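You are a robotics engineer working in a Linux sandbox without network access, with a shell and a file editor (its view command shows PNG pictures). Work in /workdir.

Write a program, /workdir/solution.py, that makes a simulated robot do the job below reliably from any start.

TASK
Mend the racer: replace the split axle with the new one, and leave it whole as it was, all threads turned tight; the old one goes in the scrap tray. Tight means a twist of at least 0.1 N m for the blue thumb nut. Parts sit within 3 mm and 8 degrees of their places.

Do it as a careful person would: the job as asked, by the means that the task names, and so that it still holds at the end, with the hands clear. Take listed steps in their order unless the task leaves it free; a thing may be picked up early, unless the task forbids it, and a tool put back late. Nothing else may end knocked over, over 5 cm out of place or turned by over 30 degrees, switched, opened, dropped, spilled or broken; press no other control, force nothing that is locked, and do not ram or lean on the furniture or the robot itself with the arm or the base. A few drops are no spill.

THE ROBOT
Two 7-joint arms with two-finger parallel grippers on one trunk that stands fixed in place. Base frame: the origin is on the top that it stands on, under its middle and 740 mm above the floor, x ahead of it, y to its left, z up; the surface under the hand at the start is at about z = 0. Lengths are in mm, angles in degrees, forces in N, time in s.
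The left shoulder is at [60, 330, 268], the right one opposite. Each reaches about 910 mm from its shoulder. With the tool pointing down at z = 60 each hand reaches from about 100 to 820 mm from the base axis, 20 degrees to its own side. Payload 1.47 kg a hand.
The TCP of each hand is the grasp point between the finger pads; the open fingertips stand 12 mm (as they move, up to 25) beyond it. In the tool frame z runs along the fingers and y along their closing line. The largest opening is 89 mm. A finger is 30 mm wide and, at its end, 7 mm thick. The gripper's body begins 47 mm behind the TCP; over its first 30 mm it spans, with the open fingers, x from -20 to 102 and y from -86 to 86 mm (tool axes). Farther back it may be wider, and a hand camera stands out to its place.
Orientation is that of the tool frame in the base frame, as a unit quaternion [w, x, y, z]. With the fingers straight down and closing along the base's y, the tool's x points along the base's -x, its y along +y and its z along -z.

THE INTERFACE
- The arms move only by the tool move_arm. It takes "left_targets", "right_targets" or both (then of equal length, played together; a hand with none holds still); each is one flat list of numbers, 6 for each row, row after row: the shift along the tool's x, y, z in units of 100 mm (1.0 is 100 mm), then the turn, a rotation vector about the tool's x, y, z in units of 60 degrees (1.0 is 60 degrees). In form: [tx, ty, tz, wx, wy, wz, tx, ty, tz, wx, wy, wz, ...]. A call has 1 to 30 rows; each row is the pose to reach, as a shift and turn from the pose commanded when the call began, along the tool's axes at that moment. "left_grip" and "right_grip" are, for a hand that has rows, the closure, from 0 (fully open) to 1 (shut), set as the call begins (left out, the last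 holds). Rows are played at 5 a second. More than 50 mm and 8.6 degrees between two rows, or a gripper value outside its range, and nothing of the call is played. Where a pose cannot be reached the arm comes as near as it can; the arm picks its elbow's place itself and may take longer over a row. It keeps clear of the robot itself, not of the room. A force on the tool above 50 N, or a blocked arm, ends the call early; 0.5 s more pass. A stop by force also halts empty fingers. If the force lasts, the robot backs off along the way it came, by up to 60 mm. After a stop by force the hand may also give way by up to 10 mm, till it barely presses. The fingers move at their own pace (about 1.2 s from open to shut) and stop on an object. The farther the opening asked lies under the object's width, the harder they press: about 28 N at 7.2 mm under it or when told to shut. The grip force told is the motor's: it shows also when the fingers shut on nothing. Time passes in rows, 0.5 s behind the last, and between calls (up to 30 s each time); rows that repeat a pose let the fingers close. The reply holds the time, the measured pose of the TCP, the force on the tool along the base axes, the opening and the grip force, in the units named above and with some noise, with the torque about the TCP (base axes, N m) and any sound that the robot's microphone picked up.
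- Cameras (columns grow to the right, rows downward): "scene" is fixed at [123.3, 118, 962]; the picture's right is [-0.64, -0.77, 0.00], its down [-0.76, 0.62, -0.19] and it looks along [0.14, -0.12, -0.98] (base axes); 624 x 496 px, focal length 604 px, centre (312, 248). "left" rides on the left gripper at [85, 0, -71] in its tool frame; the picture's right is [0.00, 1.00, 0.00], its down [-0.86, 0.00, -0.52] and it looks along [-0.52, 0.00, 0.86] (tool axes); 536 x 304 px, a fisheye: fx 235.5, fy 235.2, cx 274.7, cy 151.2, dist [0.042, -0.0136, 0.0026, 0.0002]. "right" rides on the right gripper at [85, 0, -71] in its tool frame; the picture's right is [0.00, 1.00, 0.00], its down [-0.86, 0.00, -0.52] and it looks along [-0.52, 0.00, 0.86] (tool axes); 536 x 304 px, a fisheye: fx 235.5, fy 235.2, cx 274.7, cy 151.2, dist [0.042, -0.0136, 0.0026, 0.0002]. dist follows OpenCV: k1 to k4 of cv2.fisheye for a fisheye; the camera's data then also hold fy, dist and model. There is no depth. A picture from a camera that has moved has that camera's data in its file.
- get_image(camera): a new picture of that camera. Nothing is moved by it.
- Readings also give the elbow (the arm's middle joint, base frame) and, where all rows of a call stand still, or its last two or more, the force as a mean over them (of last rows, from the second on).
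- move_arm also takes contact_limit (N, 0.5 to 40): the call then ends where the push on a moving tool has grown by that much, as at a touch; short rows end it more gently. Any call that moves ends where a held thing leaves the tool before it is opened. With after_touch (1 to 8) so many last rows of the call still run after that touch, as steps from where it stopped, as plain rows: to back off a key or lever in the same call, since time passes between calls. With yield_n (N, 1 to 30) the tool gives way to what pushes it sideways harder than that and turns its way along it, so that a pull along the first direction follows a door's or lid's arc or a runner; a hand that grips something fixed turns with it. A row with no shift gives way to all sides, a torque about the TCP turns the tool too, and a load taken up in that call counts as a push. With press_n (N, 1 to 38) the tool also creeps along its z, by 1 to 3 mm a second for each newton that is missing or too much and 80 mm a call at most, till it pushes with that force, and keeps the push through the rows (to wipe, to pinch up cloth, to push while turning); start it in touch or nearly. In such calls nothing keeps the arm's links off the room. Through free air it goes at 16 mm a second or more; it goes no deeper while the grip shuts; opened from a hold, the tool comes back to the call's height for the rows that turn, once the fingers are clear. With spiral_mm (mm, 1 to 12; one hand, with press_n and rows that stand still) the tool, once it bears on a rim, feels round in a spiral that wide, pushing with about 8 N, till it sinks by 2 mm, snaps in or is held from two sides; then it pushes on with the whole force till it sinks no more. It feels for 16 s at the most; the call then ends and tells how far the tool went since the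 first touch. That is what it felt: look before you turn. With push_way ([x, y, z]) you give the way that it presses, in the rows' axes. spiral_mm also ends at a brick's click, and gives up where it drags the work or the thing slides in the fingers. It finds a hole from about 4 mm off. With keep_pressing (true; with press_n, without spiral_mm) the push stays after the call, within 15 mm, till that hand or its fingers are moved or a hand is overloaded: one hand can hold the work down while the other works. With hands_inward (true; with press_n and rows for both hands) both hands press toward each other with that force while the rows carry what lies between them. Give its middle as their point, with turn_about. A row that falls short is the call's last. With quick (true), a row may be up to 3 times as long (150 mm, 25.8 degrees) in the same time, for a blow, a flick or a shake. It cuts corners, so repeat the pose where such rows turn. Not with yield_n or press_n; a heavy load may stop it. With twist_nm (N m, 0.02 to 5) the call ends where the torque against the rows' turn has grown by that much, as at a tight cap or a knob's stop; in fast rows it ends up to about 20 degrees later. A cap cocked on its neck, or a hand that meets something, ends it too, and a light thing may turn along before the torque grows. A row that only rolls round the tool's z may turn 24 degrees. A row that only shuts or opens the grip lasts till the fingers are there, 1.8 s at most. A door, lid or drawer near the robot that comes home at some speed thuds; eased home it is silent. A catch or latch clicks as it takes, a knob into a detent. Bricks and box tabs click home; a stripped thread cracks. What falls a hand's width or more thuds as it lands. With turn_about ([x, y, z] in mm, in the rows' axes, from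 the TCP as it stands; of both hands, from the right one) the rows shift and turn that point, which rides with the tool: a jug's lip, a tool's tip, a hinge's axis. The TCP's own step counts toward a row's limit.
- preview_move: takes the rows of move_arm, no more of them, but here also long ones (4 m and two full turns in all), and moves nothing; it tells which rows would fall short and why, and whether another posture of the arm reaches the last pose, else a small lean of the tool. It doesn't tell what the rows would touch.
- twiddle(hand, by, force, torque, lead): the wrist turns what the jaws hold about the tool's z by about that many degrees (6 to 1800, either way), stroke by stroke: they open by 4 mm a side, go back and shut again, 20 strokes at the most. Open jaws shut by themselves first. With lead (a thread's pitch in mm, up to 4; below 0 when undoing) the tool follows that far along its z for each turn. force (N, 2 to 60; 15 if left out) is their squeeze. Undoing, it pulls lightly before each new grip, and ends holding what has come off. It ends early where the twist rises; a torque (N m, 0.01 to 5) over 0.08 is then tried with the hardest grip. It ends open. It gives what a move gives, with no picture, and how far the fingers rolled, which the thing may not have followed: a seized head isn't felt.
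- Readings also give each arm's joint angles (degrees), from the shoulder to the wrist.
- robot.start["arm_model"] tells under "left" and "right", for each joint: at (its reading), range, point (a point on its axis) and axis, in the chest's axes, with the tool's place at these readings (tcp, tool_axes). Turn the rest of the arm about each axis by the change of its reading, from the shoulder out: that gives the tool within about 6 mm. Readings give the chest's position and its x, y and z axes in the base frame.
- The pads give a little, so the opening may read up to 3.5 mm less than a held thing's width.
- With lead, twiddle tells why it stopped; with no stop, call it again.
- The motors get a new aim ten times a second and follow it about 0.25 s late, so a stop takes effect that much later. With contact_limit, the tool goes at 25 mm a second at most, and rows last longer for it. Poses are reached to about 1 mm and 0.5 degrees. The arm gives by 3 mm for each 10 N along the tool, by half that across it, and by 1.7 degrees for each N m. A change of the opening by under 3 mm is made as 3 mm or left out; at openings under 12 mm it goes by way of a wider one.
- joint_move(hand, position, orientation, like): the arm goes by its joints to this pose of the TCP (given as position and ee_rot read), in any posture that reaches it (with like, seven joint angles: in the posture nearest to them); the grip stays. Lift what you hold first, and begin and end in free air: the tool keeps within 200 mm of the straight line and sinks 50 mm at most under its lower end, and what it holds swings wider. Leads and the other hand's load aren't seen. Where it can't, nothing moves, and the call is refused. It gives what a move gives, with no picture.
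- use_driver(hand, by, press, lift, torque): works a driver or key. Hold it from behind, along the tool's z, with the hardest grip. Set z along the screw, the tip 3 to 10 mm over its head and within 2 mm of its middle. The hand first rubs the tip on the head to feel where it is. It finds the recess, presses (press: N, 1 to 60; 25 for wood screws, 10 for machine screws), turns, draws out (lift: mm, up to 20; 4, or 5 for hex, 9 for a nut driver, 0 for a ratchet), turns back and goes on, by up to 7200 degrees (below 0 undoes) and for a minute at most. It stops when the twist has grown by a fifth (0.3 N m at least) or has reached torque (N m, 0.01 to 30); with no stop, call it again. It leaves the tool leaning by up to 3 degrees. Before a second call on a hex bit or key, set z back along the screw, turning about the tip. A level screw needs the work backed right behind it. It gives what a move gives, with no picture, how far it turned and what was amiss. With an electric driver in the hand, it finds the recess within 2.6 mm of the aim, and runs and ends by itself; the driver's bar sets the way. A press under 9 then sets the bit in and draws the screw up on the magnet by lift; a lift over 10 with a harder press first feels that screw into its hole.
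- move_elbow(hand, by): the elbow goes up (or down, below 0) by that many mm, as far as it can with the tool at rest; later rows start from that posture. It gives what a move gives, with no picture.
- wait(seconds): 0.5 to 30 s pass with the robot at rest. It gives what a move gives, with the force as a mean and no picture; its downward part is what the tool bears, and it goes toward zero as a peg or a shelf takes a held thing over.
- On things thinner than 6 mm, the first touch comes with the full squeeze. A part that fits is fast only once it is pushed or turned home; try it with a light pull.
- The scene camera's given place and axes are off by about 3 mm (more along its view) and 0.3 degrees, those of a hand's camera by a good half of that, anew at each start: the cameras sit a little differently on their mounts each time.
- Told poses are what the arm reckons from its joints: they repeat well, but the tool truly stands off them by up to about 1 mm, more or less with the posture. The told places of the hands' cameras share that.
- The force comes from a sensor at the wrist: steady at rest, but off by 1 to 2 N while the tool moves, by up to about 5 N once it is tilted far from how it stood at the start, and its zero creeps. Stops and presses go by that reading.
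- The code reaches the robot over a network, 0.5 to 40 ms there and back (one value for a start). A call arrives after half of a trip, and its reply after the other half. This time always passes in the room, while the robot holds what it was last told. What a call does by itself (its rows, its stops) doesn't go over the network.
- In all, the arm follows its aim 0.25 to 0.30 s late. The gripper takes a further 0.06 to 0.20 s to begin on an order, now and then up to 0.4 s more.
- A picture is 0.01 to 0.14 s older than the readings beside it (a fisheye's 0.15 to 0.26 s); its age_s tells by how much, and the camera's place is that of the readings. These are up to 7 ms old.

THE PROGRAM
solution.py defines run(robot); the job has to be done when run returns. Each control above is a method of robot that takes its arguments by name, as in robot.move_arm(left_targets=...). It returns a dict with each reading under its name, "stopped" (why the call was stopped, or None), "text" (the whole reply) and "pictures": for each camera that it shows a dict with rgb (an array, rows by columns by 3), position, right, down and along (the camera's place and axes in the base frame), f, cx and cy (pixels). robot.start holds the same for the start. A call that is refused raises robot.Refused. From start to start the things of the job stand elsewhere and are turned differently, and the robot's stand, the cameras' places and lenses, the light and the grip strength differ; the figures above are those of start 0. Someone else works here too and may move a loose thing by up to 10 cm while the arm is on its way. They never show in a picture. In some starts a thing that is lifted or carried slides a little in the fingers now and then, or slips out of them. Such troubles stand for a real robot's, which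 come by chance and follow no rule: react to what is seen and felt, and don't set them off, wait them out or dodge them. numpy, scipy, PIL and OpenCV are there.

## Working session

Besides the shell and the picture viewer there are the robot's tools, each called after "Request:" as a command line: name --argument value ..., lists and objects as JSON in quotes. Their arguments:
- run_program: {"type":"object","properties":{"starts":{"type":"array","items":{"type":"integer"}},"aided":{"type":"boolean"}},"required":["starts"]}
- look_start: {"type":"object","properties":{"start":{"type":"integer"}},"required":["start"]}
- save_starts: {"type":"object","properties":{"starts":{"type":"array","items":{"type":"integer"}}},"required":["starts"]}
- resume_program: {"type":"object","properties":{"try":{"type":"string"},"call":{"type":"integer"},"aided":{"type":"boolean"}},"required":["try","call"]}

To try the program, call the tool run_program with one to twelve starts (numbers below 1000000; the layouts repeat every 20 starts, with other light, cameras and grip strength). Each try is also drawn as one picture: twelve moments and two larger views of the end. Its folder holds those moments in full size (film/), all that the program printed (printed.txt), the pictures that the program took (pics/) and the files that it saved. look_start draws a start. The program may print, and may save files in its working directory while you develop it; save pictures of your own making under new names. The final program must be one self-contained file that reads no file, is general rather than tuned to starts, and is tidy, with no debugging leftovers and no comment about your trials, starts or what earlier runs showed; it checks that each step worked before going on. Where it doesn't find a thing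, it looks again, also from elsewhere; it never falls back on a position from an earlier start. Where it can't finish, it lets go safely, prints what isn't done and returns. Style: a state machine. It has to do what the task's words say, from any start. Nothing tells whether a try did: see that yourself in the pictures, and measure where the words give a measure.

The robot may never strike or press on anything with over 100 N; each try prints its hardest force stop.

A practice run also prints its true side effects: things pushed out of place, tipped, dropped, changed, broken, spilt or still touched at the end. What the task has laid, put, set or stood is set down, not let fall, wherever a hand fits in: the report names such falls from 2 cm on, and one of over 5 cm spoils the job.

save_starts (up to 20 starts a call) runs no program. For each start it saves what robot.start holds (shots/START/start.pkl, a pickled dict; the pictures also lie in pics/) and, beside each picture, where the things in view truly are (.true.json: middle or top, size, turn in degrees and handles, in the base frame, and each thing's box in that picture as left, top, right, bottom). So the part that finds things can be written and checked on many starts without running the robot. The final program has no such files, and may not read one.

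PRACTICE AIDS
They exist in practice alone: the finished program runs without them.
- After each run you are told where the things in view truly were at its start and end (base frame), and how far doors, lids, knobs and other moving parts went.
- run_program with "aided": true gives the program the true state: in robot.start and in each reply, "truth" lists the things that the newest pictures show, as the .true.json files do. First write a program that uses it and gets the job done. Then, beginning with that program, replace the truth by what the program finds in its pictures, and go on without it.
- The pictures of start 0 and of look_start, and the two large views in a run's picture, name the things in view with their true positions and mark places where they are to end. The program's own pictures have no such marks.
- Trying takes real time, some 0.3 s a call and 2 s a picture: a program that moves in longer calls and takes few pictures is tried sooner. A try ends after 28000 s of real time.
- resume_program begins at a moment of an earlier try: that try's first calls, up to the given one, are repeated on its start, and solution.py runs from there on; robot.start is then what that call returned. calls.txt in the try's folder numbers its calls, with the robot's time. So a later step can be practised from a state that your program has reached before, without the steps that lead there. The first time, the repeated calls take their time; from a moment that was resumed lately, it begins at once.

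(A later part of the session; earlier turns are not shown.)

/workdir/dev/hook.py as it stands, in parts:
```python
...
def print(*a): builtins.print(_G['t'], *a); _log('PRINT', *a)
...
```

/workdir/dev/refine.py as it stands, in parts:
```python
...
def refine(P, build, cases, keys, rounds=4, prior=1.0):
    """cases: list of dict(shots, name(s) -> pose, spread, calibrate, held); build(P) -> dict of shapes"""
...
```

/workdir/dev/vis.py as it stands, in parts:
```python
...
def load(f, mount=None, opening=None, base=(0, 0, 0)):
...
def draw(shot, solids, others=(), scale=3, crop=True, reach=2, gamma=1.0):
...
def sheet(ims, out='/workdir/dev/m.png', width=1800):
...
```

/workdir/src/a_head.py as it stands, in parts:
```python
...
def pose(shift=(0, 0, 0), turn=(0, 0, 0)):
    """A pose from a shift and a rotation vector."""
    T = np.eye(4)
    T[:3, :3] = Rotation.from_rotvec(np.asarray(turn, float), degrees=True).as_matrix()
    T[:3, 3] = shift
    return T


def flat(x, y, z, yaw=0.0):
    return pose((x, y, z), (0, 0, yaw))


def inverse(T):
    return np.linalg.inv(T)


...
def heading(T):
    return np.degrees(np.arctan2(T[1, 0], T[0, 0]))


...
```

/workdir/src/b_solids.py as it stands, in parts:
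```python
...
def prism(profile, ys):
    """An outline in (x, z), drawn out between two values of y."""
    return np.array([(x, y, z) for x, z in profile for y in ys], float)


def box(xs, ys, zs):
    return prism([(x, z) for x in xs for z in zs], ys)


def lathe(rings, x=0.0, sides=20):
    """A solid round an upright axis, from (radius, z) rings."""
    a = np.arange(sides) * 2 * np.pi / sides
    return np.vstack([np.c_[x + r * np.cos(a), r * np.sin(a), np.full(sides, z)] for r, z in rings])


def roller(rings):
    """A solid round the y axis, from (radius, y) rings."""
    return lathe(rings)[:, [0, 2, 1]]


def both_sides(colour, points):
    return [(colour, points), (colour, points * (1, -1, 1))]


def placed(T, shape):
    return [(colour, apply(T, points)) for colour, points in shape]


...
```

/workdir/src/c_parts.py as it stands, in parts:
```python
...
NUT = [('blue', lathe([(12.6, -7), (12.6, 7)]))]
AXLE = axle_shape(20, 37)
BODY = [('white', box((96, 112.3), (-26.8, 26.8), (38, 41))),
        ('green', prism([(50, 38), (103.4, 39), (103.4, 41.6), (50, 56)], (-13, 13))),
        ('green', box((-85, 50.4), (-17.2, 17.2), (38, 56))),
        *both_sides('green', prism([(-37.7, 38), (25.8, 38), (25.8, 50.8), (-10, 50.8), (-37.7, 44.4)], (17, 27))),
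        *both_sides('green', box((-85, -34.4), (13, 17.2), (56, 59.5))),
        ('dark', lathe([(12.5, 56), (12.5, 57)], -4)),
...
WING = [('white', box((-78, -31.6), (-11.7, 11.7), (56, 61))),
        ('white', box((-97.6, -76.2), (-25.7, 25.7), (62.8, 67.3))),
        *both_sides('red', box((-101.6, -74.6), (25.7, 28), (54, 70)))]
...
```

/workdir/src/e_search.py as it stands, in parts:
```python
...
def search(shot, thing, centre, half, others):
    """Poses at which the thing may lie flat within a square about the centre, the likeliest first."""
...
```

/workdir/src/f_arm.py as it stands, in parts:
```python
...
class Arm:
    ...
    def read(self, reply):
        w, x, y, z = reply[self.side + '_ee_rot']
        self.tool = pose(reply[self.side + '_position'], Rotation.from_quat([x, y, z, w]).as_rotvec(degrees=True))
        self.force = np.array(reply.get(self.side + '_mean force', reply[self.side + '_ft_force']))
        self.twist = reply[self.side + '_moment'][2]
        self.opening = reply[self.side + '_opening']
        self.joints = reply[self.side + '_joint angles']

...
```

```bash
cd /workdir/dev; cat > t6.py <<'E'
from vis import *
R='../runs/012_start0/'
SH={'front nut':NUT,'rear nut':NUT,'wing':placed(inverse(pose((-88,0,62))),WING),'body':placed(inverse(pose((-5,0,46))),BODY),'split axle':AXLE,'new axle':AXLE}
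ims=[]
for n in (17,18,27,28,38,39,44,32):
    s=load(R+f's{n:03d}.pkl'); d=s.d; nm=d['part']
    T=d['things'][nm][0] if d['in_hand'] is None else d['tool']@d['in_hand']
    ims.append(draw(s,placed(T,SH[nm]),scale=2.5,gamma=0.6))
sheet(ims,width=1300)
E
python t6.py; sed -n '/STATE grasp new axle/,/PRINT/p' ../runs/012_start0/log.txt | head -16 | cut -c1-230
```

```text
STATE grasp new axle racer 394.9 # 240
  #241 400.0 move_ 21 [-169.8, 111.7, 0.5, 0.3, 0.2, 146.5]  -> [388.3, -240.4, 113.6] F[0.3, 0.06, -0.61] Mz 0.0 o88.9 J[-59, -45, 72, 148, 51, 61, 34] 
  #242 SHOT 43 narrow(280, 29, 29)y-90t2 new(388, -241, 26)y-57t5 body(373, -11, 24)y-90t0 wing(419, -156, 16)y-91t0 nut(247, 122, 15)y153t0 nut(347, -155, 15)y-76t0 split(347, 203, 30)y-90t0 board(325, -30, 14)y-90t0 chassis(280,
    fit ['split axle'] [43] at [388.6, -241.3, 26.0, 0.0, 0.0, 122.9] moved [-0.7, -0.2, 0.0, 0.0, 0.0, 0.3] agree 0.91 
  #243 400.9 move_ 1 [0.9, 0.2, -1.4, 0.1, 0.4, -0.3]  -> [388.0, -241.9, 115.5] F[0.5, 0.8, -0.9] Mz 0.01 o88.9 J[-58, -46, 72, 149, 51, 61, 33] 
  #244 402.3 move_ 4 [-0.3, -0.8, 34.5, -0.1, -0.1, 0.2] {'right_grip': 0.0} -> [389.0, -240.6, 81.1] F[0.84, 0.71, -0.75] Mz 0.0 o88.9 J[-62, -42, 80, 150, 54, 54, 33] 
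  #245 404.8 move_ 10 [0.3, 0.6, 45.1, 0.1, -0.1, -0.2] {'contact_limit': 5} -> [388.4, -241.3, 36.3] F[0.3, 0.3, -0.2] Mz 0.01 o88.9 J[-71, -39, 93, 150, 61, 46, 29] 
  #246 406.0 move_ 3 [0.1, -0.2, 0.3, 0.3, -0.0, 0.3]  -> [388.6, -241.1, 36.1] F[0.13, 0.42, -0.52] Mz 0.0 o88.9 J[-71, -39, 93, 151, 62, 46, 29] 
  #247 407.1 move_ 3 [0.1, 0.1, 0.1, -0.3, 0.2, -0.2]  -> [388.7, -241.1, 36.1] F[0.15, 0.09, -0.65] Mz 0.02 o88.9 J[-71, -39, 93, 150, 61, 46, 29] 
  #248 408.3 move_ 3 [0.1, 0.2, 0.1, 0.2, 0.0, 0.3]  -> [388.5, -241.5, 35.1] F[0.43, 0.44, -0.13] Mz 0.01 o88.9 J[-71, -39, 94, 151, 62, 46, 28] 
  #249 409.4 move_ 3 [-0.1, -0.2, -0.9, -0.3, 0.2, -0.2]  -> [389.4, -242.0, 36.0] F[0.53, 0.47, -0.55] Mz 0.01 o88.9 J[-71, -40, 94, 150, 61, 46, 29] 
  #250 411.4 move_ 1 [0.0, 0.0, 0.0, 0.0, 0.0, 0.0] {'right_grip': 0.3} -> [388.7, -241.2, 37.1] F[0.2, 0.62, 1.59] Mz 0.01 o69.8 J[-71, -40, 93, 151, 61, 46, 29] 
  #251 SHOT 44 narrow(280, 29, 29)y-90t2 new(388, -241, 26)y-57t5 body(373, -11, 24)y-90t0 wing(419, -156, 16)y-91t0 nut(247, 122, 15)y153t0 nut(347, -155, 15)y-76t0 split(347, 203, 30)y-90t0 board(325, -30, 14)y-90t0 chassis(280,
    fit ['split axle'] [44] at [385.4, -235.6, 20.5, -0.4, 0.5, 122.9] moved [6.6, -0.3, -6.5, 0.1, -0.0, -0.1] agree 0.86 
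PRINT grasp: the new axle lies off the middle of the fingers
STATE grasp new axle racer 426.9 # 260
```

View /workdir/dev/m.png

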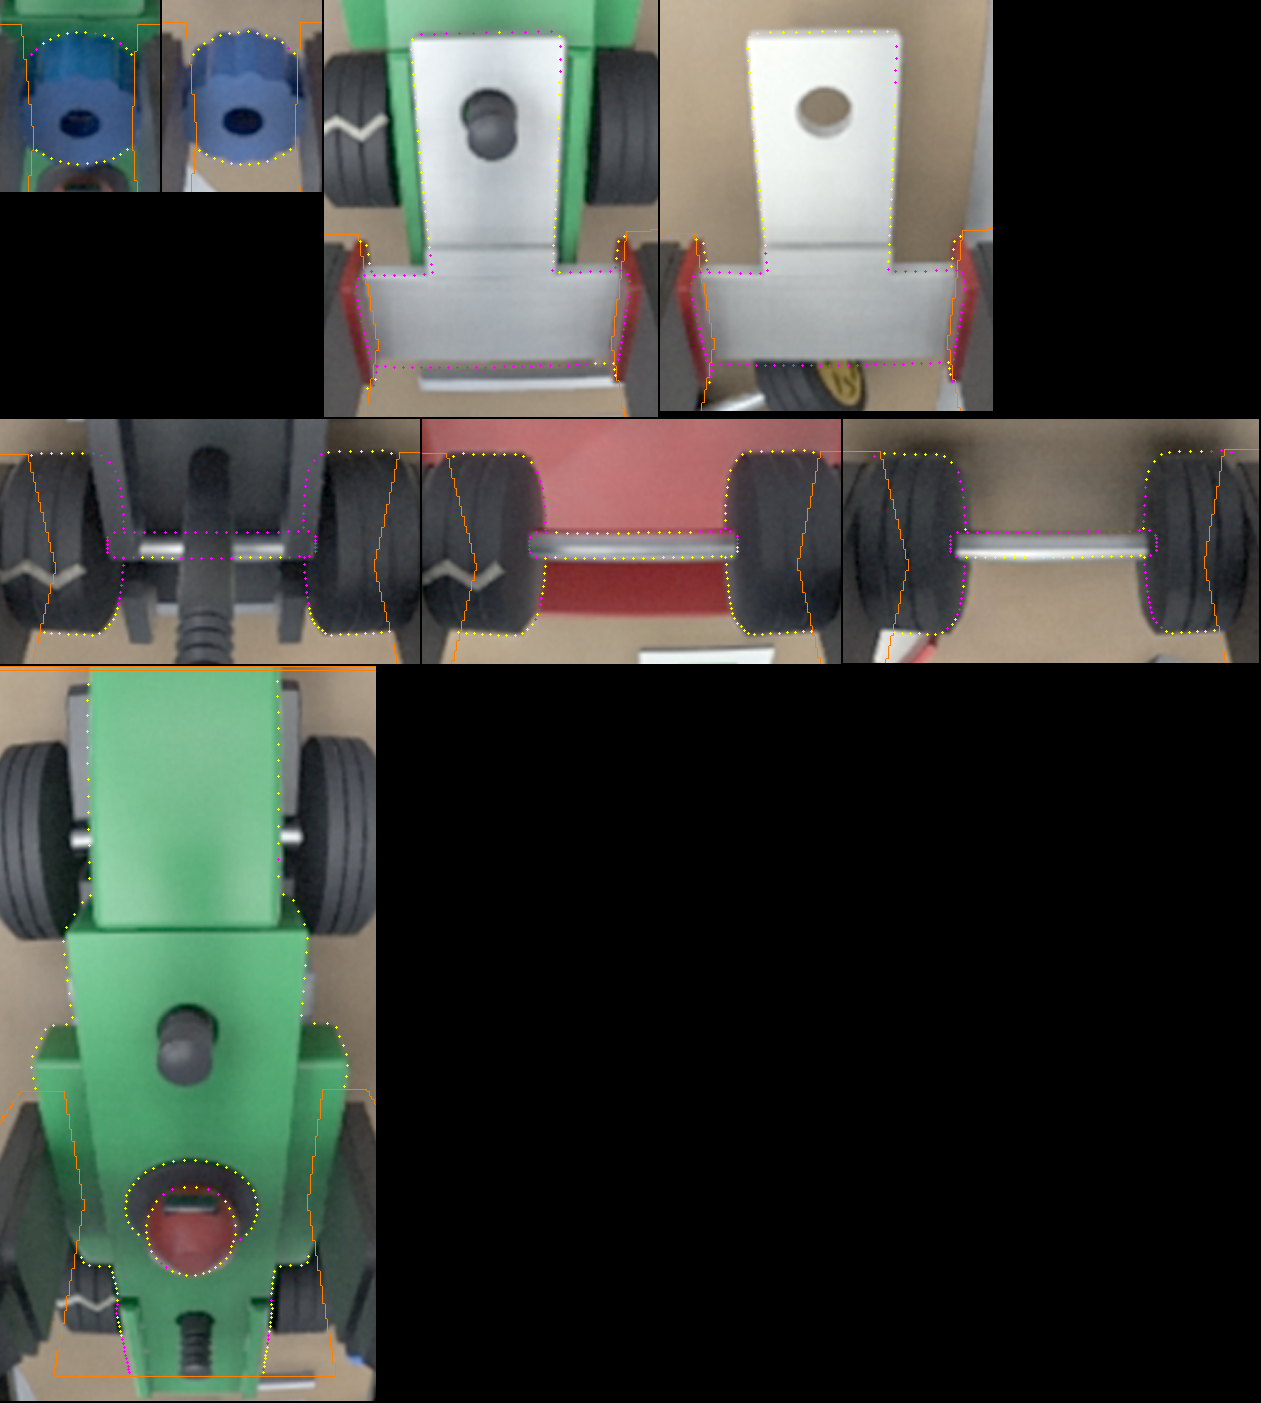

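```bash
cd /workdir/runs/012_start0; python - <<'E'
import re
for l in open('log.txt'):
    if l.startswith('STATE'): st=l.split()[1]+' '+l.split()[2]; first=True
    m=re.search(r'#(\d+) ([\d.]+) .*J(\[.*?\])',l)
    if m and first and int(m[1])<260 and st.split()[0] in('inspect','lift','grasp','find_racer','survey','unscrew'): print(m[1],m[2],st,m[3]); first=False
E
sed -n '/STATE grasp front nut/,/STATE inspect/p' log.txt | grep -v "SHOT\|fit" | head -70 | cut -c1-200 | sed "s/move_ //; s/'right_grip'/g/; s/\.0\b//g; s/, /,/g" | awk 'NR<20 || NR>40'
```

```text
6 10.5 find_racer None [60, -13, -11, 132, -3, 61, -130]
17 26.6 survey None [37, -20, 15, 124, 5, 75, 120]
32 48.9 inspect None [101, -13, -48, 147, -14, 43, -116]
36 55.5 grasp front [87, -4, -31, 141, -3, 42, -31]
45 67.3 unscrew front [86, 1, -30, 142, 1, 37, -34]
80 137.7 lift front [31, -1, 26, 142, 1, 39, -136]
93 158.4 inspect front [34, -10, 19, 147, 5, 42, -130]
97 163.9 grasp rear [24, -16, 27, 153, 10, 42, -48]
106 174.6 unscrew rear [23, -12, 27, 154, 9, 37, -47]
145 254.6 lift rear [38, -14, 12, 154, 4, 40, -122]
157 275.6 inspect rear [37, -9, 16, 147, 4, 42, -129]
161 281.2 grasp wing [26, -24, 19, 159, 11, 44, -54]
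170 292.7 lift wing [26, -18, 20, 161, 10, 36, -52]
183 311.5 inspect wing [36, -9, 18, 147, 4, 42, -128]
187 316.8 grasp body [26, -10, 28, 147, 7, 42, -41]
196 328.4 lift body [24, -2, 29, 149, 2, 32, -37]
209 347.9 inspect body [29, -10, 25, 148, 6, 42, -130]
215 358.3 grasp split [15, -21, 34, 155, 17, 44, -54]
224 369.8 lift split [11, -6, 38, 158, 8, 27, -47]
237 391.5 inspect split [-1, -15, 55, 147, 18, 44, -140]
241 400.0 grasp new [-59, -45, 72, 148, 51, 61, 34]
256 420.8 inspect new [-14, -25, 58, 150, 28, 47, -87]
STATE grasp front nut board 52.2 # 35
  #36 55.5 3 [74.2,0.1,0.5,-0,0,0.3]  -> [280.8,2.9,114.5] F[0.1,-0.3,-0.5] Mz 0 o88.9 J[87,-4,-31,141,-3,42,-31] 
  #37 58 3 [1.5,-0.5,-14.3,-0.1,0.1,-0.2] {g: 0.52} -> [280.5,5.7,128.5] F[0.23,-0.07,-0.19] Mz 0 o41.7 J[87,-5,-30,140,-4,45,-30] 
  #38 60.4 9 [-1.3,-0.2,44.7,0,0,-0.2] {'contact_limit': 5} -> [280.5,4.5,84.1] F[0.6,-0.3,-0.2] Mz 0 o41.7 J[86,1,-30,142,1,37,-34] 
  #39 61.5 3 [-0.1,-0.2,0.3,0,0,-0.2]  -> [279.9,3.7,84.2] F[0.44,-0.04,-0.3] Mz 0 o41.7 J[86,1,-30,142,1,36,-34] 
  #40 62.7 3 [0.7,0.4,0.4,-0,0,0.3]  -> [280.4,4.5,84.1] F[0.68,0.37,-0.34] Mz 0 o41.7 J[86,1,-30,142,1,37,-34] 
  #41 63.8 3 [-0.1,-0.1,0.3,0,0,-0.2]  -> [280.4,4.4,83.1] F[0.34,0.35,-0.23] Mz 0 o41.7 J[86,2,-30,142,1,36,-34] 
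  #42 65 3 [0,-0.1,-0.7,0,0,-0.2]  -> [280.2,4.4,84.4] F[0.31,-0.17,-0.41] Mz 0 o41.7 J[86,1,-30,142,1,37,-34] 
  #43 66.3 1 [0,0,0,0,0,0] {g: 0.83} -> [280.2,4.4,84.4] F[0.32,-0.19,-0.28] Mz 0.01 o25.7 J[86,1,-30,142,1,37,-34] 
STATE unscrew front nut board 66.3 # 44
  #45 67.3 1 [0,0,0,0,0,0] {g: 0.61} -> [280.1,4.4,84.4] F[0.34,-0.18,-0.35] Mz 0 o34.3 J[86,1,-30,142,1,37,-34] 
  #46 69.7 9 [0,0,0,0,0,168.8]  -> [280.3,4.5,84] F[0,0,-0.1] Mz 0.01 o34.3 J[82,1,-25,142,1,36,135] 
  #47 70.8 1 [0,0,0,0,0,0] {g: 0.83} -> [280.3,4.5,84.1] F[0.18,0.06,-0.06] Mz -0.01 o25.4 J[82,1,-25,142,1,36,135] 
  #48 73.8 12 [0,0,-0.9,0,0,-270]  -> [279.8,5,85] F[0.7,-1,-0.6] Mz -0.01 o25.4 J[68,1,-11,142,0,36,-134] 
  #49 74.7 1 [0,0,0,0,0,0] {g: 0.61} -> [279.8,5,84.9] F[0.59,-0.05,-0.61] Mz 0.01 o33.9 J[68,1,-11,142,0,36,-134] 
  #50 77.9 13 [0,0,0,0,0,268.7]  -> [279.8,4.9,85] F[-0.3,-0.1,-0.4] Mz 0.01 o33.9 J[64,1,-7,142,0,37,134] 
  #51 79 1 [0,0,0,0,0,0] {g: 0.83} -> [279.8,5,85.3] F[-0.01,-0.02,0.19] Mz 0 o25 J[64,1,-7,142,0,37,134] 
  #52 82 12 [0,0,-0.9,0,0,-269.5]  -> [280,4.6,86.2] F[-0.1,0.1,-0.2] Mz 0.01 o25 J[54,1,2,142,0,37,-135] 
  #53 83.1 1 [0,0,0,0,0,0] {g: 0.61} -> [280,4.6,86.2] F[0.13,0.07,-0.36] Mz 0 o33.9 J[54,1,2,142,0,37,-135] 
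  #75 127 1 [0,0,0,0,0,0] {g: 0.61} -> [280.1,4.7,90.5] F[0.59,-0.05,-0.35] Mz 0 o33.9 J[31,0,25,142,0,38,-135] 
  #76 130.1 13 [0,0,0,0,0,270.4]  -> [279.9,4.6,90.2] F[0.7,-0.4,0.1] Mz 0.01 o33.9 J[32,0,25,142,0,38,135] 
  #77 131.5 1 [0,0,0,0,0,0] {g: 0.83} -> [279.9,4.6,90.2] F[0.68,-0.41,0.27] Mz 0 o25.4 J[32,0,25,142,0,38,135] 
  #78 134.4 12 [0,0,-0.9,0,0,-270.2]  -> [279.9,4.8,91.3] F[0.3,-0.1,-0.1] Mz 0 o25.4 J[30,0,26,142,0,38,-136] 
  #79 136 5 [-0,0,-3,-0,-0,-0]  -> [280.4,5.4,94.2] F[0.25,-0.02,-0.38] Mz 0.02 o25.4 J[30,0,26,142,0,38,-136] 
STATE lift front nut board 136 # 79
  #80 137.7 6 [-0,0,-6,-0,0,-0]  -> [280.2,5.1,99.8] F[0.23,0,-0.66] Mz 0 o25.4 J[31,-1,26,142,1,39,-136] 
  #81 138.7 2 [-0,0,-7.5,-0,0,-0]  -> [280,4.9,107.9] F[0.2,-0.1,-0.7] Mz 0.01 o25.4 J[31,-2,26,141,2,41,-137] 
STATE lay_down front nut board 138.7 # 81
  #82 139.4 1 [-0,0,-5,-0,0,-0]  -> [280.1,5,113.1] F[1.1,0.2,-0.3] Mz 0 o25.4 J[31,-3,26,141,2,42,-137] 
  #83 143.4 17 [7.3,122.4,0.4,0.3,0,132.7]  -> [247,123.2,112.2] F[0.7,-0.1,-0.5] Mz 0.01 o25.4 J[48,14,20,121,-6,46,13] 
  #84 144.9 5 [0.4,0.1,41.4,0.1,0.5,-0.1]  -> [247.5,123.5,70.7] F[0.95,0.06,-0.7] Mz 0 o25.4 J[49,18,19,123,-9,40,15] 
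PRINT the front nut slid by 1.1 mm and 0.2 degrees
  #86 147.1 8 [-1.4,0.2,31.5,0,-0.5,-15] {'contact_limit': 4} -> [247.1,122.2,38.9] F[0.3,0,-0.6] Mz 0.01 o25.4 J[47,22,20,124,-13,36,2] 
  #87 148.9 14 [0.2,-0.1,13.7,0,-0.1,-0.1] {'contact_limit': 3} -> [247.3,122.3,36] F[0,0.2,0] Mz 0.02 o25.4 J[48,23,20,124,-13,36,3] ["stopped in row 7 (right hand): the 
  #88 150.1 1 [0,0,0,0,0,0] {g: 0.59} -> [247.2,122.3,35.9] F[0.1,-0.07,-0.31] Mz 0.02 o35.9 J[48,23,20,124,-13,36,3] 
  #89 151.8 6 [-0.2,0,-79.1,0,-0,0]  -> [247,121.9,115.2] F[0.6,-0.2,-0.7] Mz 0.01 o35.9 J[45,13,23,122,-7,47,-2] 
  #90 153.4 1 [0,0,0,0,0,0] {g: 0} -> [247.1,122.4,114.9] F[0.62,0.03,-0.48] Mz 0.01 o88.9 J[45,13,23,122,-7,47,-2] 
  #91 154.5 3 [0.7,0.1,-0.1,-0.1,0.1,-0]  -> [247.1,122.4,114.9] F[0.63,-0.01,-0.6] Mz 0 o88.9 J[45,13,23,122,-7,47,-2] 
STATE inspect front nut board 154.5 # 92
```

```bash
cd /workdir/dev; cat > t7.py <<'E'
from vis import *
R='../runs/012_start0/'
ims=[]
for n,box_ in ((39,(165,95,385,225)),(44,(165,95,385,225)),(43,(215,115,335,190)),(7,None)):
    s=load(R+f's{n:03d}.pkl')
    if box_ is None: continue
    im=(255*np.clip(s.rgb/255,0,1)**0.5).astype(np.uint8)[box_[1]:box_[3],box_[0]:box_[2]]
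    k=660/im.shape[1]; ims.append(cv2.resize(im,None,fx=k,fy=k,interpolation=cv2.INTER_CUBIC))
sheet(ims,width=1400)
E
python t7.py; grep -h "new axle" ../runs/006_start0/printed.txt | head -12 | cut -c1-120; grep -n "open 7\|open 69" ../runs/006_start0/printed.txt | head -8 | cut -c1-170
```

```text
     T new axle [324.0, -290.0, 26.0] [36.0, 75.0, 36.0] -57.0 0 [8.0, 44.0]
     T new axle [281.0, -91.0, 109.0] [36.0, 75.0, 36.0] -90.0 1 [91.0, 127.0]
     T new axle [280.0, -90.0, 38.0] [36.0, 75.0, 36.0] -90.0 1 [20.0, 57.0]
     T new axle [280.0, -90.0, 38.0] [36.0, 75.0, 36.0] -90.0 1 [20.0, 57.0]
     T new axle [280.0, -90.0, 38.0] [36.0, 75.0, 36.0] -90.0 1 [20.0, 57.0]
     T new axle [281.0, -92.0, 29.0] [36.0, 75.0, 36.0] -90.0 2 [10.0, 47.0]
     T new axle [279.0, -93.0, 29.0] [36.0, 75.0, 36.0] -91.0 2 [10.0, 47.0]
2:axle grip  t247.4 pos [280.3, -91.3, 37.8] yaw -89.8 F [0.0, -0.8, 1.3] M [0.04, 0.07, 0.02] open 75.3 27.9 J7 -33.2 
3:axle lift  t249.2 pos [280.3, -91.3, 42.3] yaw -89.8 F [0.6, 0.2, -1.1] M [-0.04, 0.1, 0.0] open 75.3 27.3 J7 -31.3 
4:axle lift  t251.3 pos [280.9, -90.4, 123.3] yaw -89.8 F [-0.1, -0.1, -0.9] M [0.0, 0.0, 0.01] open 75.3 27.9 J7 -22.2 
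9:set        t256.3 pos [344.1, 200.9, 38.9] yaw -89.9 F [0.4, -0.1, -0.6] M [0.03, 0.07, 0.01] open 75.3 28.0 J7 -47.2 ['stopped in row 7 (right hand): the force on the 
12:new grip   t272.6 pos [324.0, -290.4, 36.6] yaw -56.9 F [-1.4, -0.5, 3.6] M [-0.05, 0.04, 0.02] open 70.6 22.4 J7 -72.6 
14:insert     t280.8 pos [280.5, -89.9, 49.3] yaw -89.7 F [-0.3, 0.0, -0.3] M [-0.05, -0.03, 0.01] open 71.0 17.8 J7 -33.1 ['stopped in row 8 (right hand): the force on t
17:insert     t281.8 pos [280.5, -89.9, 49.2] yaw -89.7 F [0.2, -0.1, -0.6] M [-0.04, 0.02, 0.02] open 71.0 18.3 J7 -33.1 ['stopped in row 3 (right hand): the force on th
20:insert     t282.8 pos [280.4, -89.9, 49.1] yaw -89.7 F [0.0, -0.1, -0.6] M [-0.05, 0.01, 0.02] open 71.0 18.2 J7 -33.1 ['stopped in row 2 (right hand): the force on th
```

View /workdir/dev/m.png

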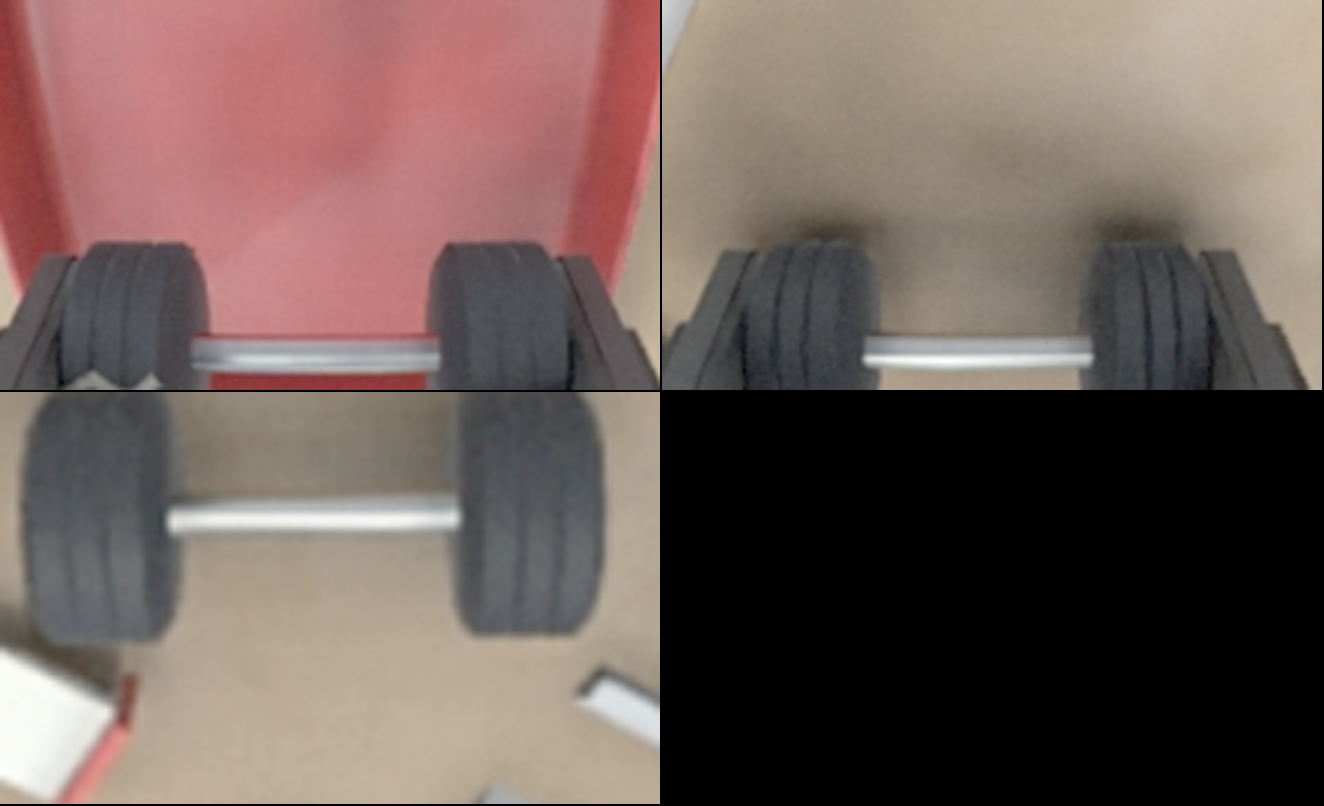

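```bash
cd /workdir/dev
cat > shapes2.py <<'E'
from refine import *
Q0 = dict(t0=-78, t1=-31.6, tw=11.7, tz=61, s0=-79, s1=-74, sz=65, w0=-97.6, w1=-76.2, wz0=62.8, wz1=67.3, e0=-101.6, e1=-74.6, ei=25.7, eo=28, ez0=54, ez1=70,
  ar=18, ab=2, ac=2, ai=20, ao=37, sr=2.5, fi=20, fo=31, az=28.5, fx=58, ax=-62,
  c0=-85, c1=85, cw=18, ci=13, cz0=18, cz1=38, cf=22, g0=-78, g1=78, h1=66, h2=71, hr=4, nr=12.6, nh=7,
  tx=60, ty=65, trz=38, bx=60, by=65)
def build(P):
    g = type('P', (), P)
    def axle(i, o): return [('white', roller([(g.sr, -i), (g.sr, i)])), *both_sides('dark', roller([(g.ar - g.ab, i), (g.ar, i + g.ac), (g.ar, o - g.ac), (g.ar - g.ab, o)])), *both_sides('yellow', roller([(12, o - 1), (12, o + 0.2)]))]
    S = dict(axle=axle(g.ai, g.ao), nut=[('blue', lathe([(g.nr, -g.nh), (g.nr, g.nh)]))])
    wing = [('white', box((g.t0, g.t1), (-g.tw, g.tw), (56, g.tz))), ('white', box((g.s0, g.s1), (-g.tw, g.tw), (56, g.sz))), ('white', box((g.w0, g.w1), (-g.ei, g.ei), (g.wz0, g.wz1))), *both_sides('red', box((g.e0, g.e1), (g.ei, g.eo), (g.ez0, g.ez1)))]
    S['wing'] = placed(pose((88, 0, -62)), wing)
    S['chassis'] = [('dark', box((g.g0, g.g1), (-g.cw, g.cw), (g.cz0, g.cf))), *both_sides('dark', box((g.c0, g.c1), (g.ci, g.cw), (g.cz0, g.cz1))),
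           ('dark', lathe([(g.hr, 22), (g.hr, g.h1 - 2), (2, g.h1)], 34)), ('dark', lathe([(g.hr, 22), (g.hr, g.h2 - 2), (2, g.h2)], -44)),
           *placed(pose((g.fx, 0, g.az)), axle(g.fi, g.fo)), *both_sides('hidden', box((-35, 35), (18, 28), (8, 25)))]
    S['ca'] = S['chassis'] + placed(pose((g.ax, 0, g.az)), S['axle'])
    S['cab'] = S['ca'] + BODY; S['cabw'] = S['cab'] + wing
    S['all'] = S['cabw'] + placed(pose((34, 0, 63)), S['nut']) + placed(pose((-44, 0, 68)), S['nut'])
    S['tray'] = [('red', np.vstack([box((-g.bx, g.bx), (-g.by, g.by), (8,)), box((-g.tx, g.tx), (-g.ty, g.ty), (g.trz,))]))]
    return S
if __name__ == '__main__':
    R = '../runs/012_start0/'; L = lambda *ns: [load(R + f's{n:03d}.pkl') for n in ns]
    def th(s, nm): return s.d['things'][nm][0]
    cases = []
    for ns, name in (((15, 16), 'all'), ((25, 26), 'cabw'), ((30, 31), 'cab'), ((35, 36), 'ca'), ((41, 42), 'chassis'), ((45, 46), 'chassis')):
        sh = L(*ns); cases.append(dict(shots=sh, name=name, T=th(sh[0], 'racer')))
    for n, name, nm in ((29, 'wing', 'wing'), (11, 'axle', 'new axle'), (43, 'axle', 'new axle'), (47, 'axle', 'new axle'), (19, 'nut', 'front nut'), (24, 'nut', 'rear nut'), (13, 'tray', 'scrap tray'), (37, 'tray', 'scrap tray'), (40, 'tray', 'scrap tray')):
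        sh = L(n); T = th(L(n + 1)[0], nm); T = flat(*T[:2, 3], dict(wing=16, axle=26, nut=15, tray=0)[name], heading(T))
        cases.append(dict(shots=sh, name=name, T=T, spread=(6, 6, 0, 0, 0, 6 * (name != 'nut'))))
    for n, name in ((27, 'wing'), (28, 'wing'), (39, 'axle'), (17, 'nut'), (18, 'nut'), (22, 'nut'), (23, 'nut')):
        s, = L(n); d = s.d; T = th(s, d['part']) if d['in_hand'] is None else d['tool'] @ d['in_hand']
        cases.append(dict(shots=[s], name=name, T=T, spread=(0.02, 0.3, 0.02, 0, 0, 0.3)))
    keys = [k for k in Q0 if k not in ('ez1', 'eo', 'tz', 'ax', 'trz')]
    P = refine(Q0, build, cases, keys, 6, prior=3)
    pickle.dump(P, open('Q.pkl', 'wb')); S = build(P)
    sheet([draw(s, placed(c['T'], S[c['name']]), scale=2.3, gamma=0.6) for c in (cases[3], cases[6], cases[13]) for s in c['shots']], width=1400)
E
python shapes2.py
```

```text
0 agree 0.83 rms 0.696
1 agree 0.892 rms 0.621
2 agree 0.913 rms 0.572
3 agree 0.909 rms 0.563
4 agree 0.914 rms 0.558
5 agree 0.916 rms 0.555
{'t0': (-77.5, 0), 't1': (-32.1, 195), 'tw': (11.9, 807), 's0': (-79.0, 0), 's1': (-72.8, 5), 'sz': (64.7, 0), 'w0': (-100.5, 196), 'w1': (-75.8, 105), 'wz0': (61.8, 61), 'wz1': (62.8, 204), 'e0': (-101.0, 41), 'e1': (-75.1, 40), 'ei': (25.2, 461), 'ez0': (53.9, 24), 'ar': (17.8, 1084), 'ab': (2.3, 150), 'ac': (1.9, 158), 'ai': (20.5, 337), 'ao': (37.7, 525), 'sr': (1.8, 395), 'fi': (19.9, 22), 'fo': (31.8, 380), 'az': (28.5, 223), 'fx': (58.7, 372), 'c0': (-84.2, 60), 'c1': (84.5, 59), 'cw': (18.0, 417), 'ci': (12.8, 131), 'cz0': (18.3, 11), 'cz1': (36.4, 79), 'cf': (21.8, 0), 'g0': (-78.0, 0), 'g1': (77.6, 2), 'h1': (66.1, 11), 'h2': (71.4, 35), 'hr': (4.1, 417), 'nr': (12.7, 786), 'nh': (6.7, 171), 'tx': (59.4, 408), 'ty': (63.7, 245), 'bx': (58.4, 84), 'by':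 (63.3, 168)}
```

View /workdir/dev/m.png

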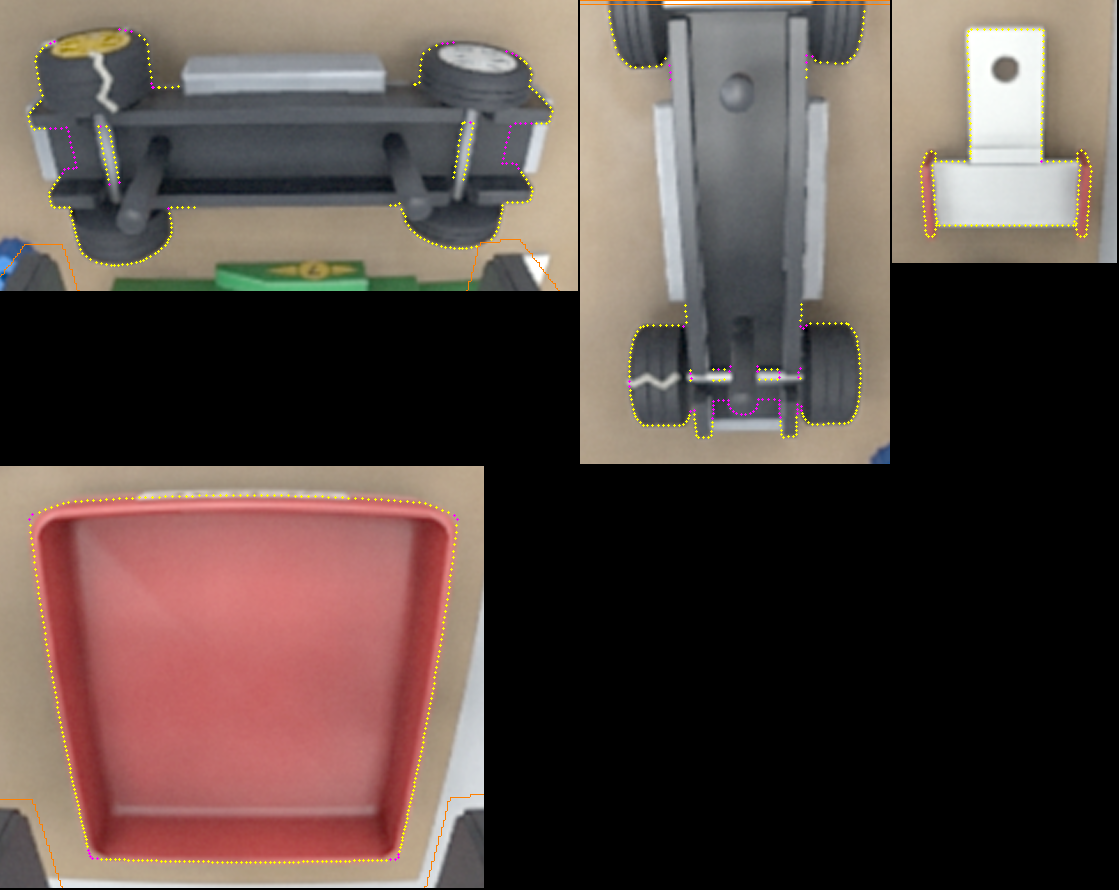

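```bash
cd /workdir/dev; python - <<'E'
s=open('shapes2.py').read()
s=s.replace("box((g.w0, g.w1), (-g.ei, g.ei), (g.wz0, g.wz1))","prism([(g.w1, g.wz0 - 1.2), (g.w1, g.wz0 + 1.2), (g.w0, g.wz1 + 1.2), (g.w0, g.wz1 - 1.2)], (-g.ei, g.ei))").replace("wz0=62.8, wz1=67.3","wz0=63.5, wz1=64").replace("g0=-78, g1=78","g0=-84, g1=84")
s=s.replace("    keys = [k","""    for st, c in ((1, (230, -80)), (3, (280, -130)), (4, (230, -80))):
        cases.append(dict(shots=[load(f'../runs/009_start{st}/{k}.pkl') for k in ('c0', 'c1', 'c2', 'c3')], name='all', T=flat(*c, 0, 90), calibrate=True))
    keys = [k""")
open('shapes2.py','w').write(s)
E
python shapes2.py | tail -2
```

```text
5 agree 0.935 rms 0.554
{'t0': (-77.3, 1), 't1': (-31.8, 326), 'tw': (11.8, 1353), 's0': (-79.0, 0), 's1': (-71.1, 27), 'sz': (64.3, 12), 'w0': (-100.3, 397), 'w1': (-76.6, 293), 'wz0': (62.2, 106), 'wz1': (62.0, 346), 'e0': (-101.2, 129), 'e1': (-74.8, 158), 'ei': (25.3, 1003), 'ez0': (54.3, 70), 'ar': (17.8, 1844), 'ab': (2.5, 262), 'ac': (2.1, 288), 'ai': (20.2, 460), 'ao': (37.8, 936), 'sr': (1.8, 397), 'fi': (19.8, 71), 'fo': (31.8, 891), 'az': (28.5, 440), 'fx': (58.6, 612), 'c0': (-84.2, 70), 'c1': (84.2, 98), 'cw': (18.1, 509), 'ci': (12.6, 262), 'cz0': (18.1, 15), 'cz1': (36.6, 117), 'cf': (24.3, 32), 'g0': (-85.3, 56), 'g1': (85.3, 31), 'h1': (66.1, 11), 'h2': (71.1, 32), 'hr': (4.1, 405), 'nr': (12.6, 3716), 'nh': (6.9, 649), 'tx': (59.4, 408), 'ty': (63.7, 245), 'bx': (58.4, 84), 'by': (63.3, 168)}
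```

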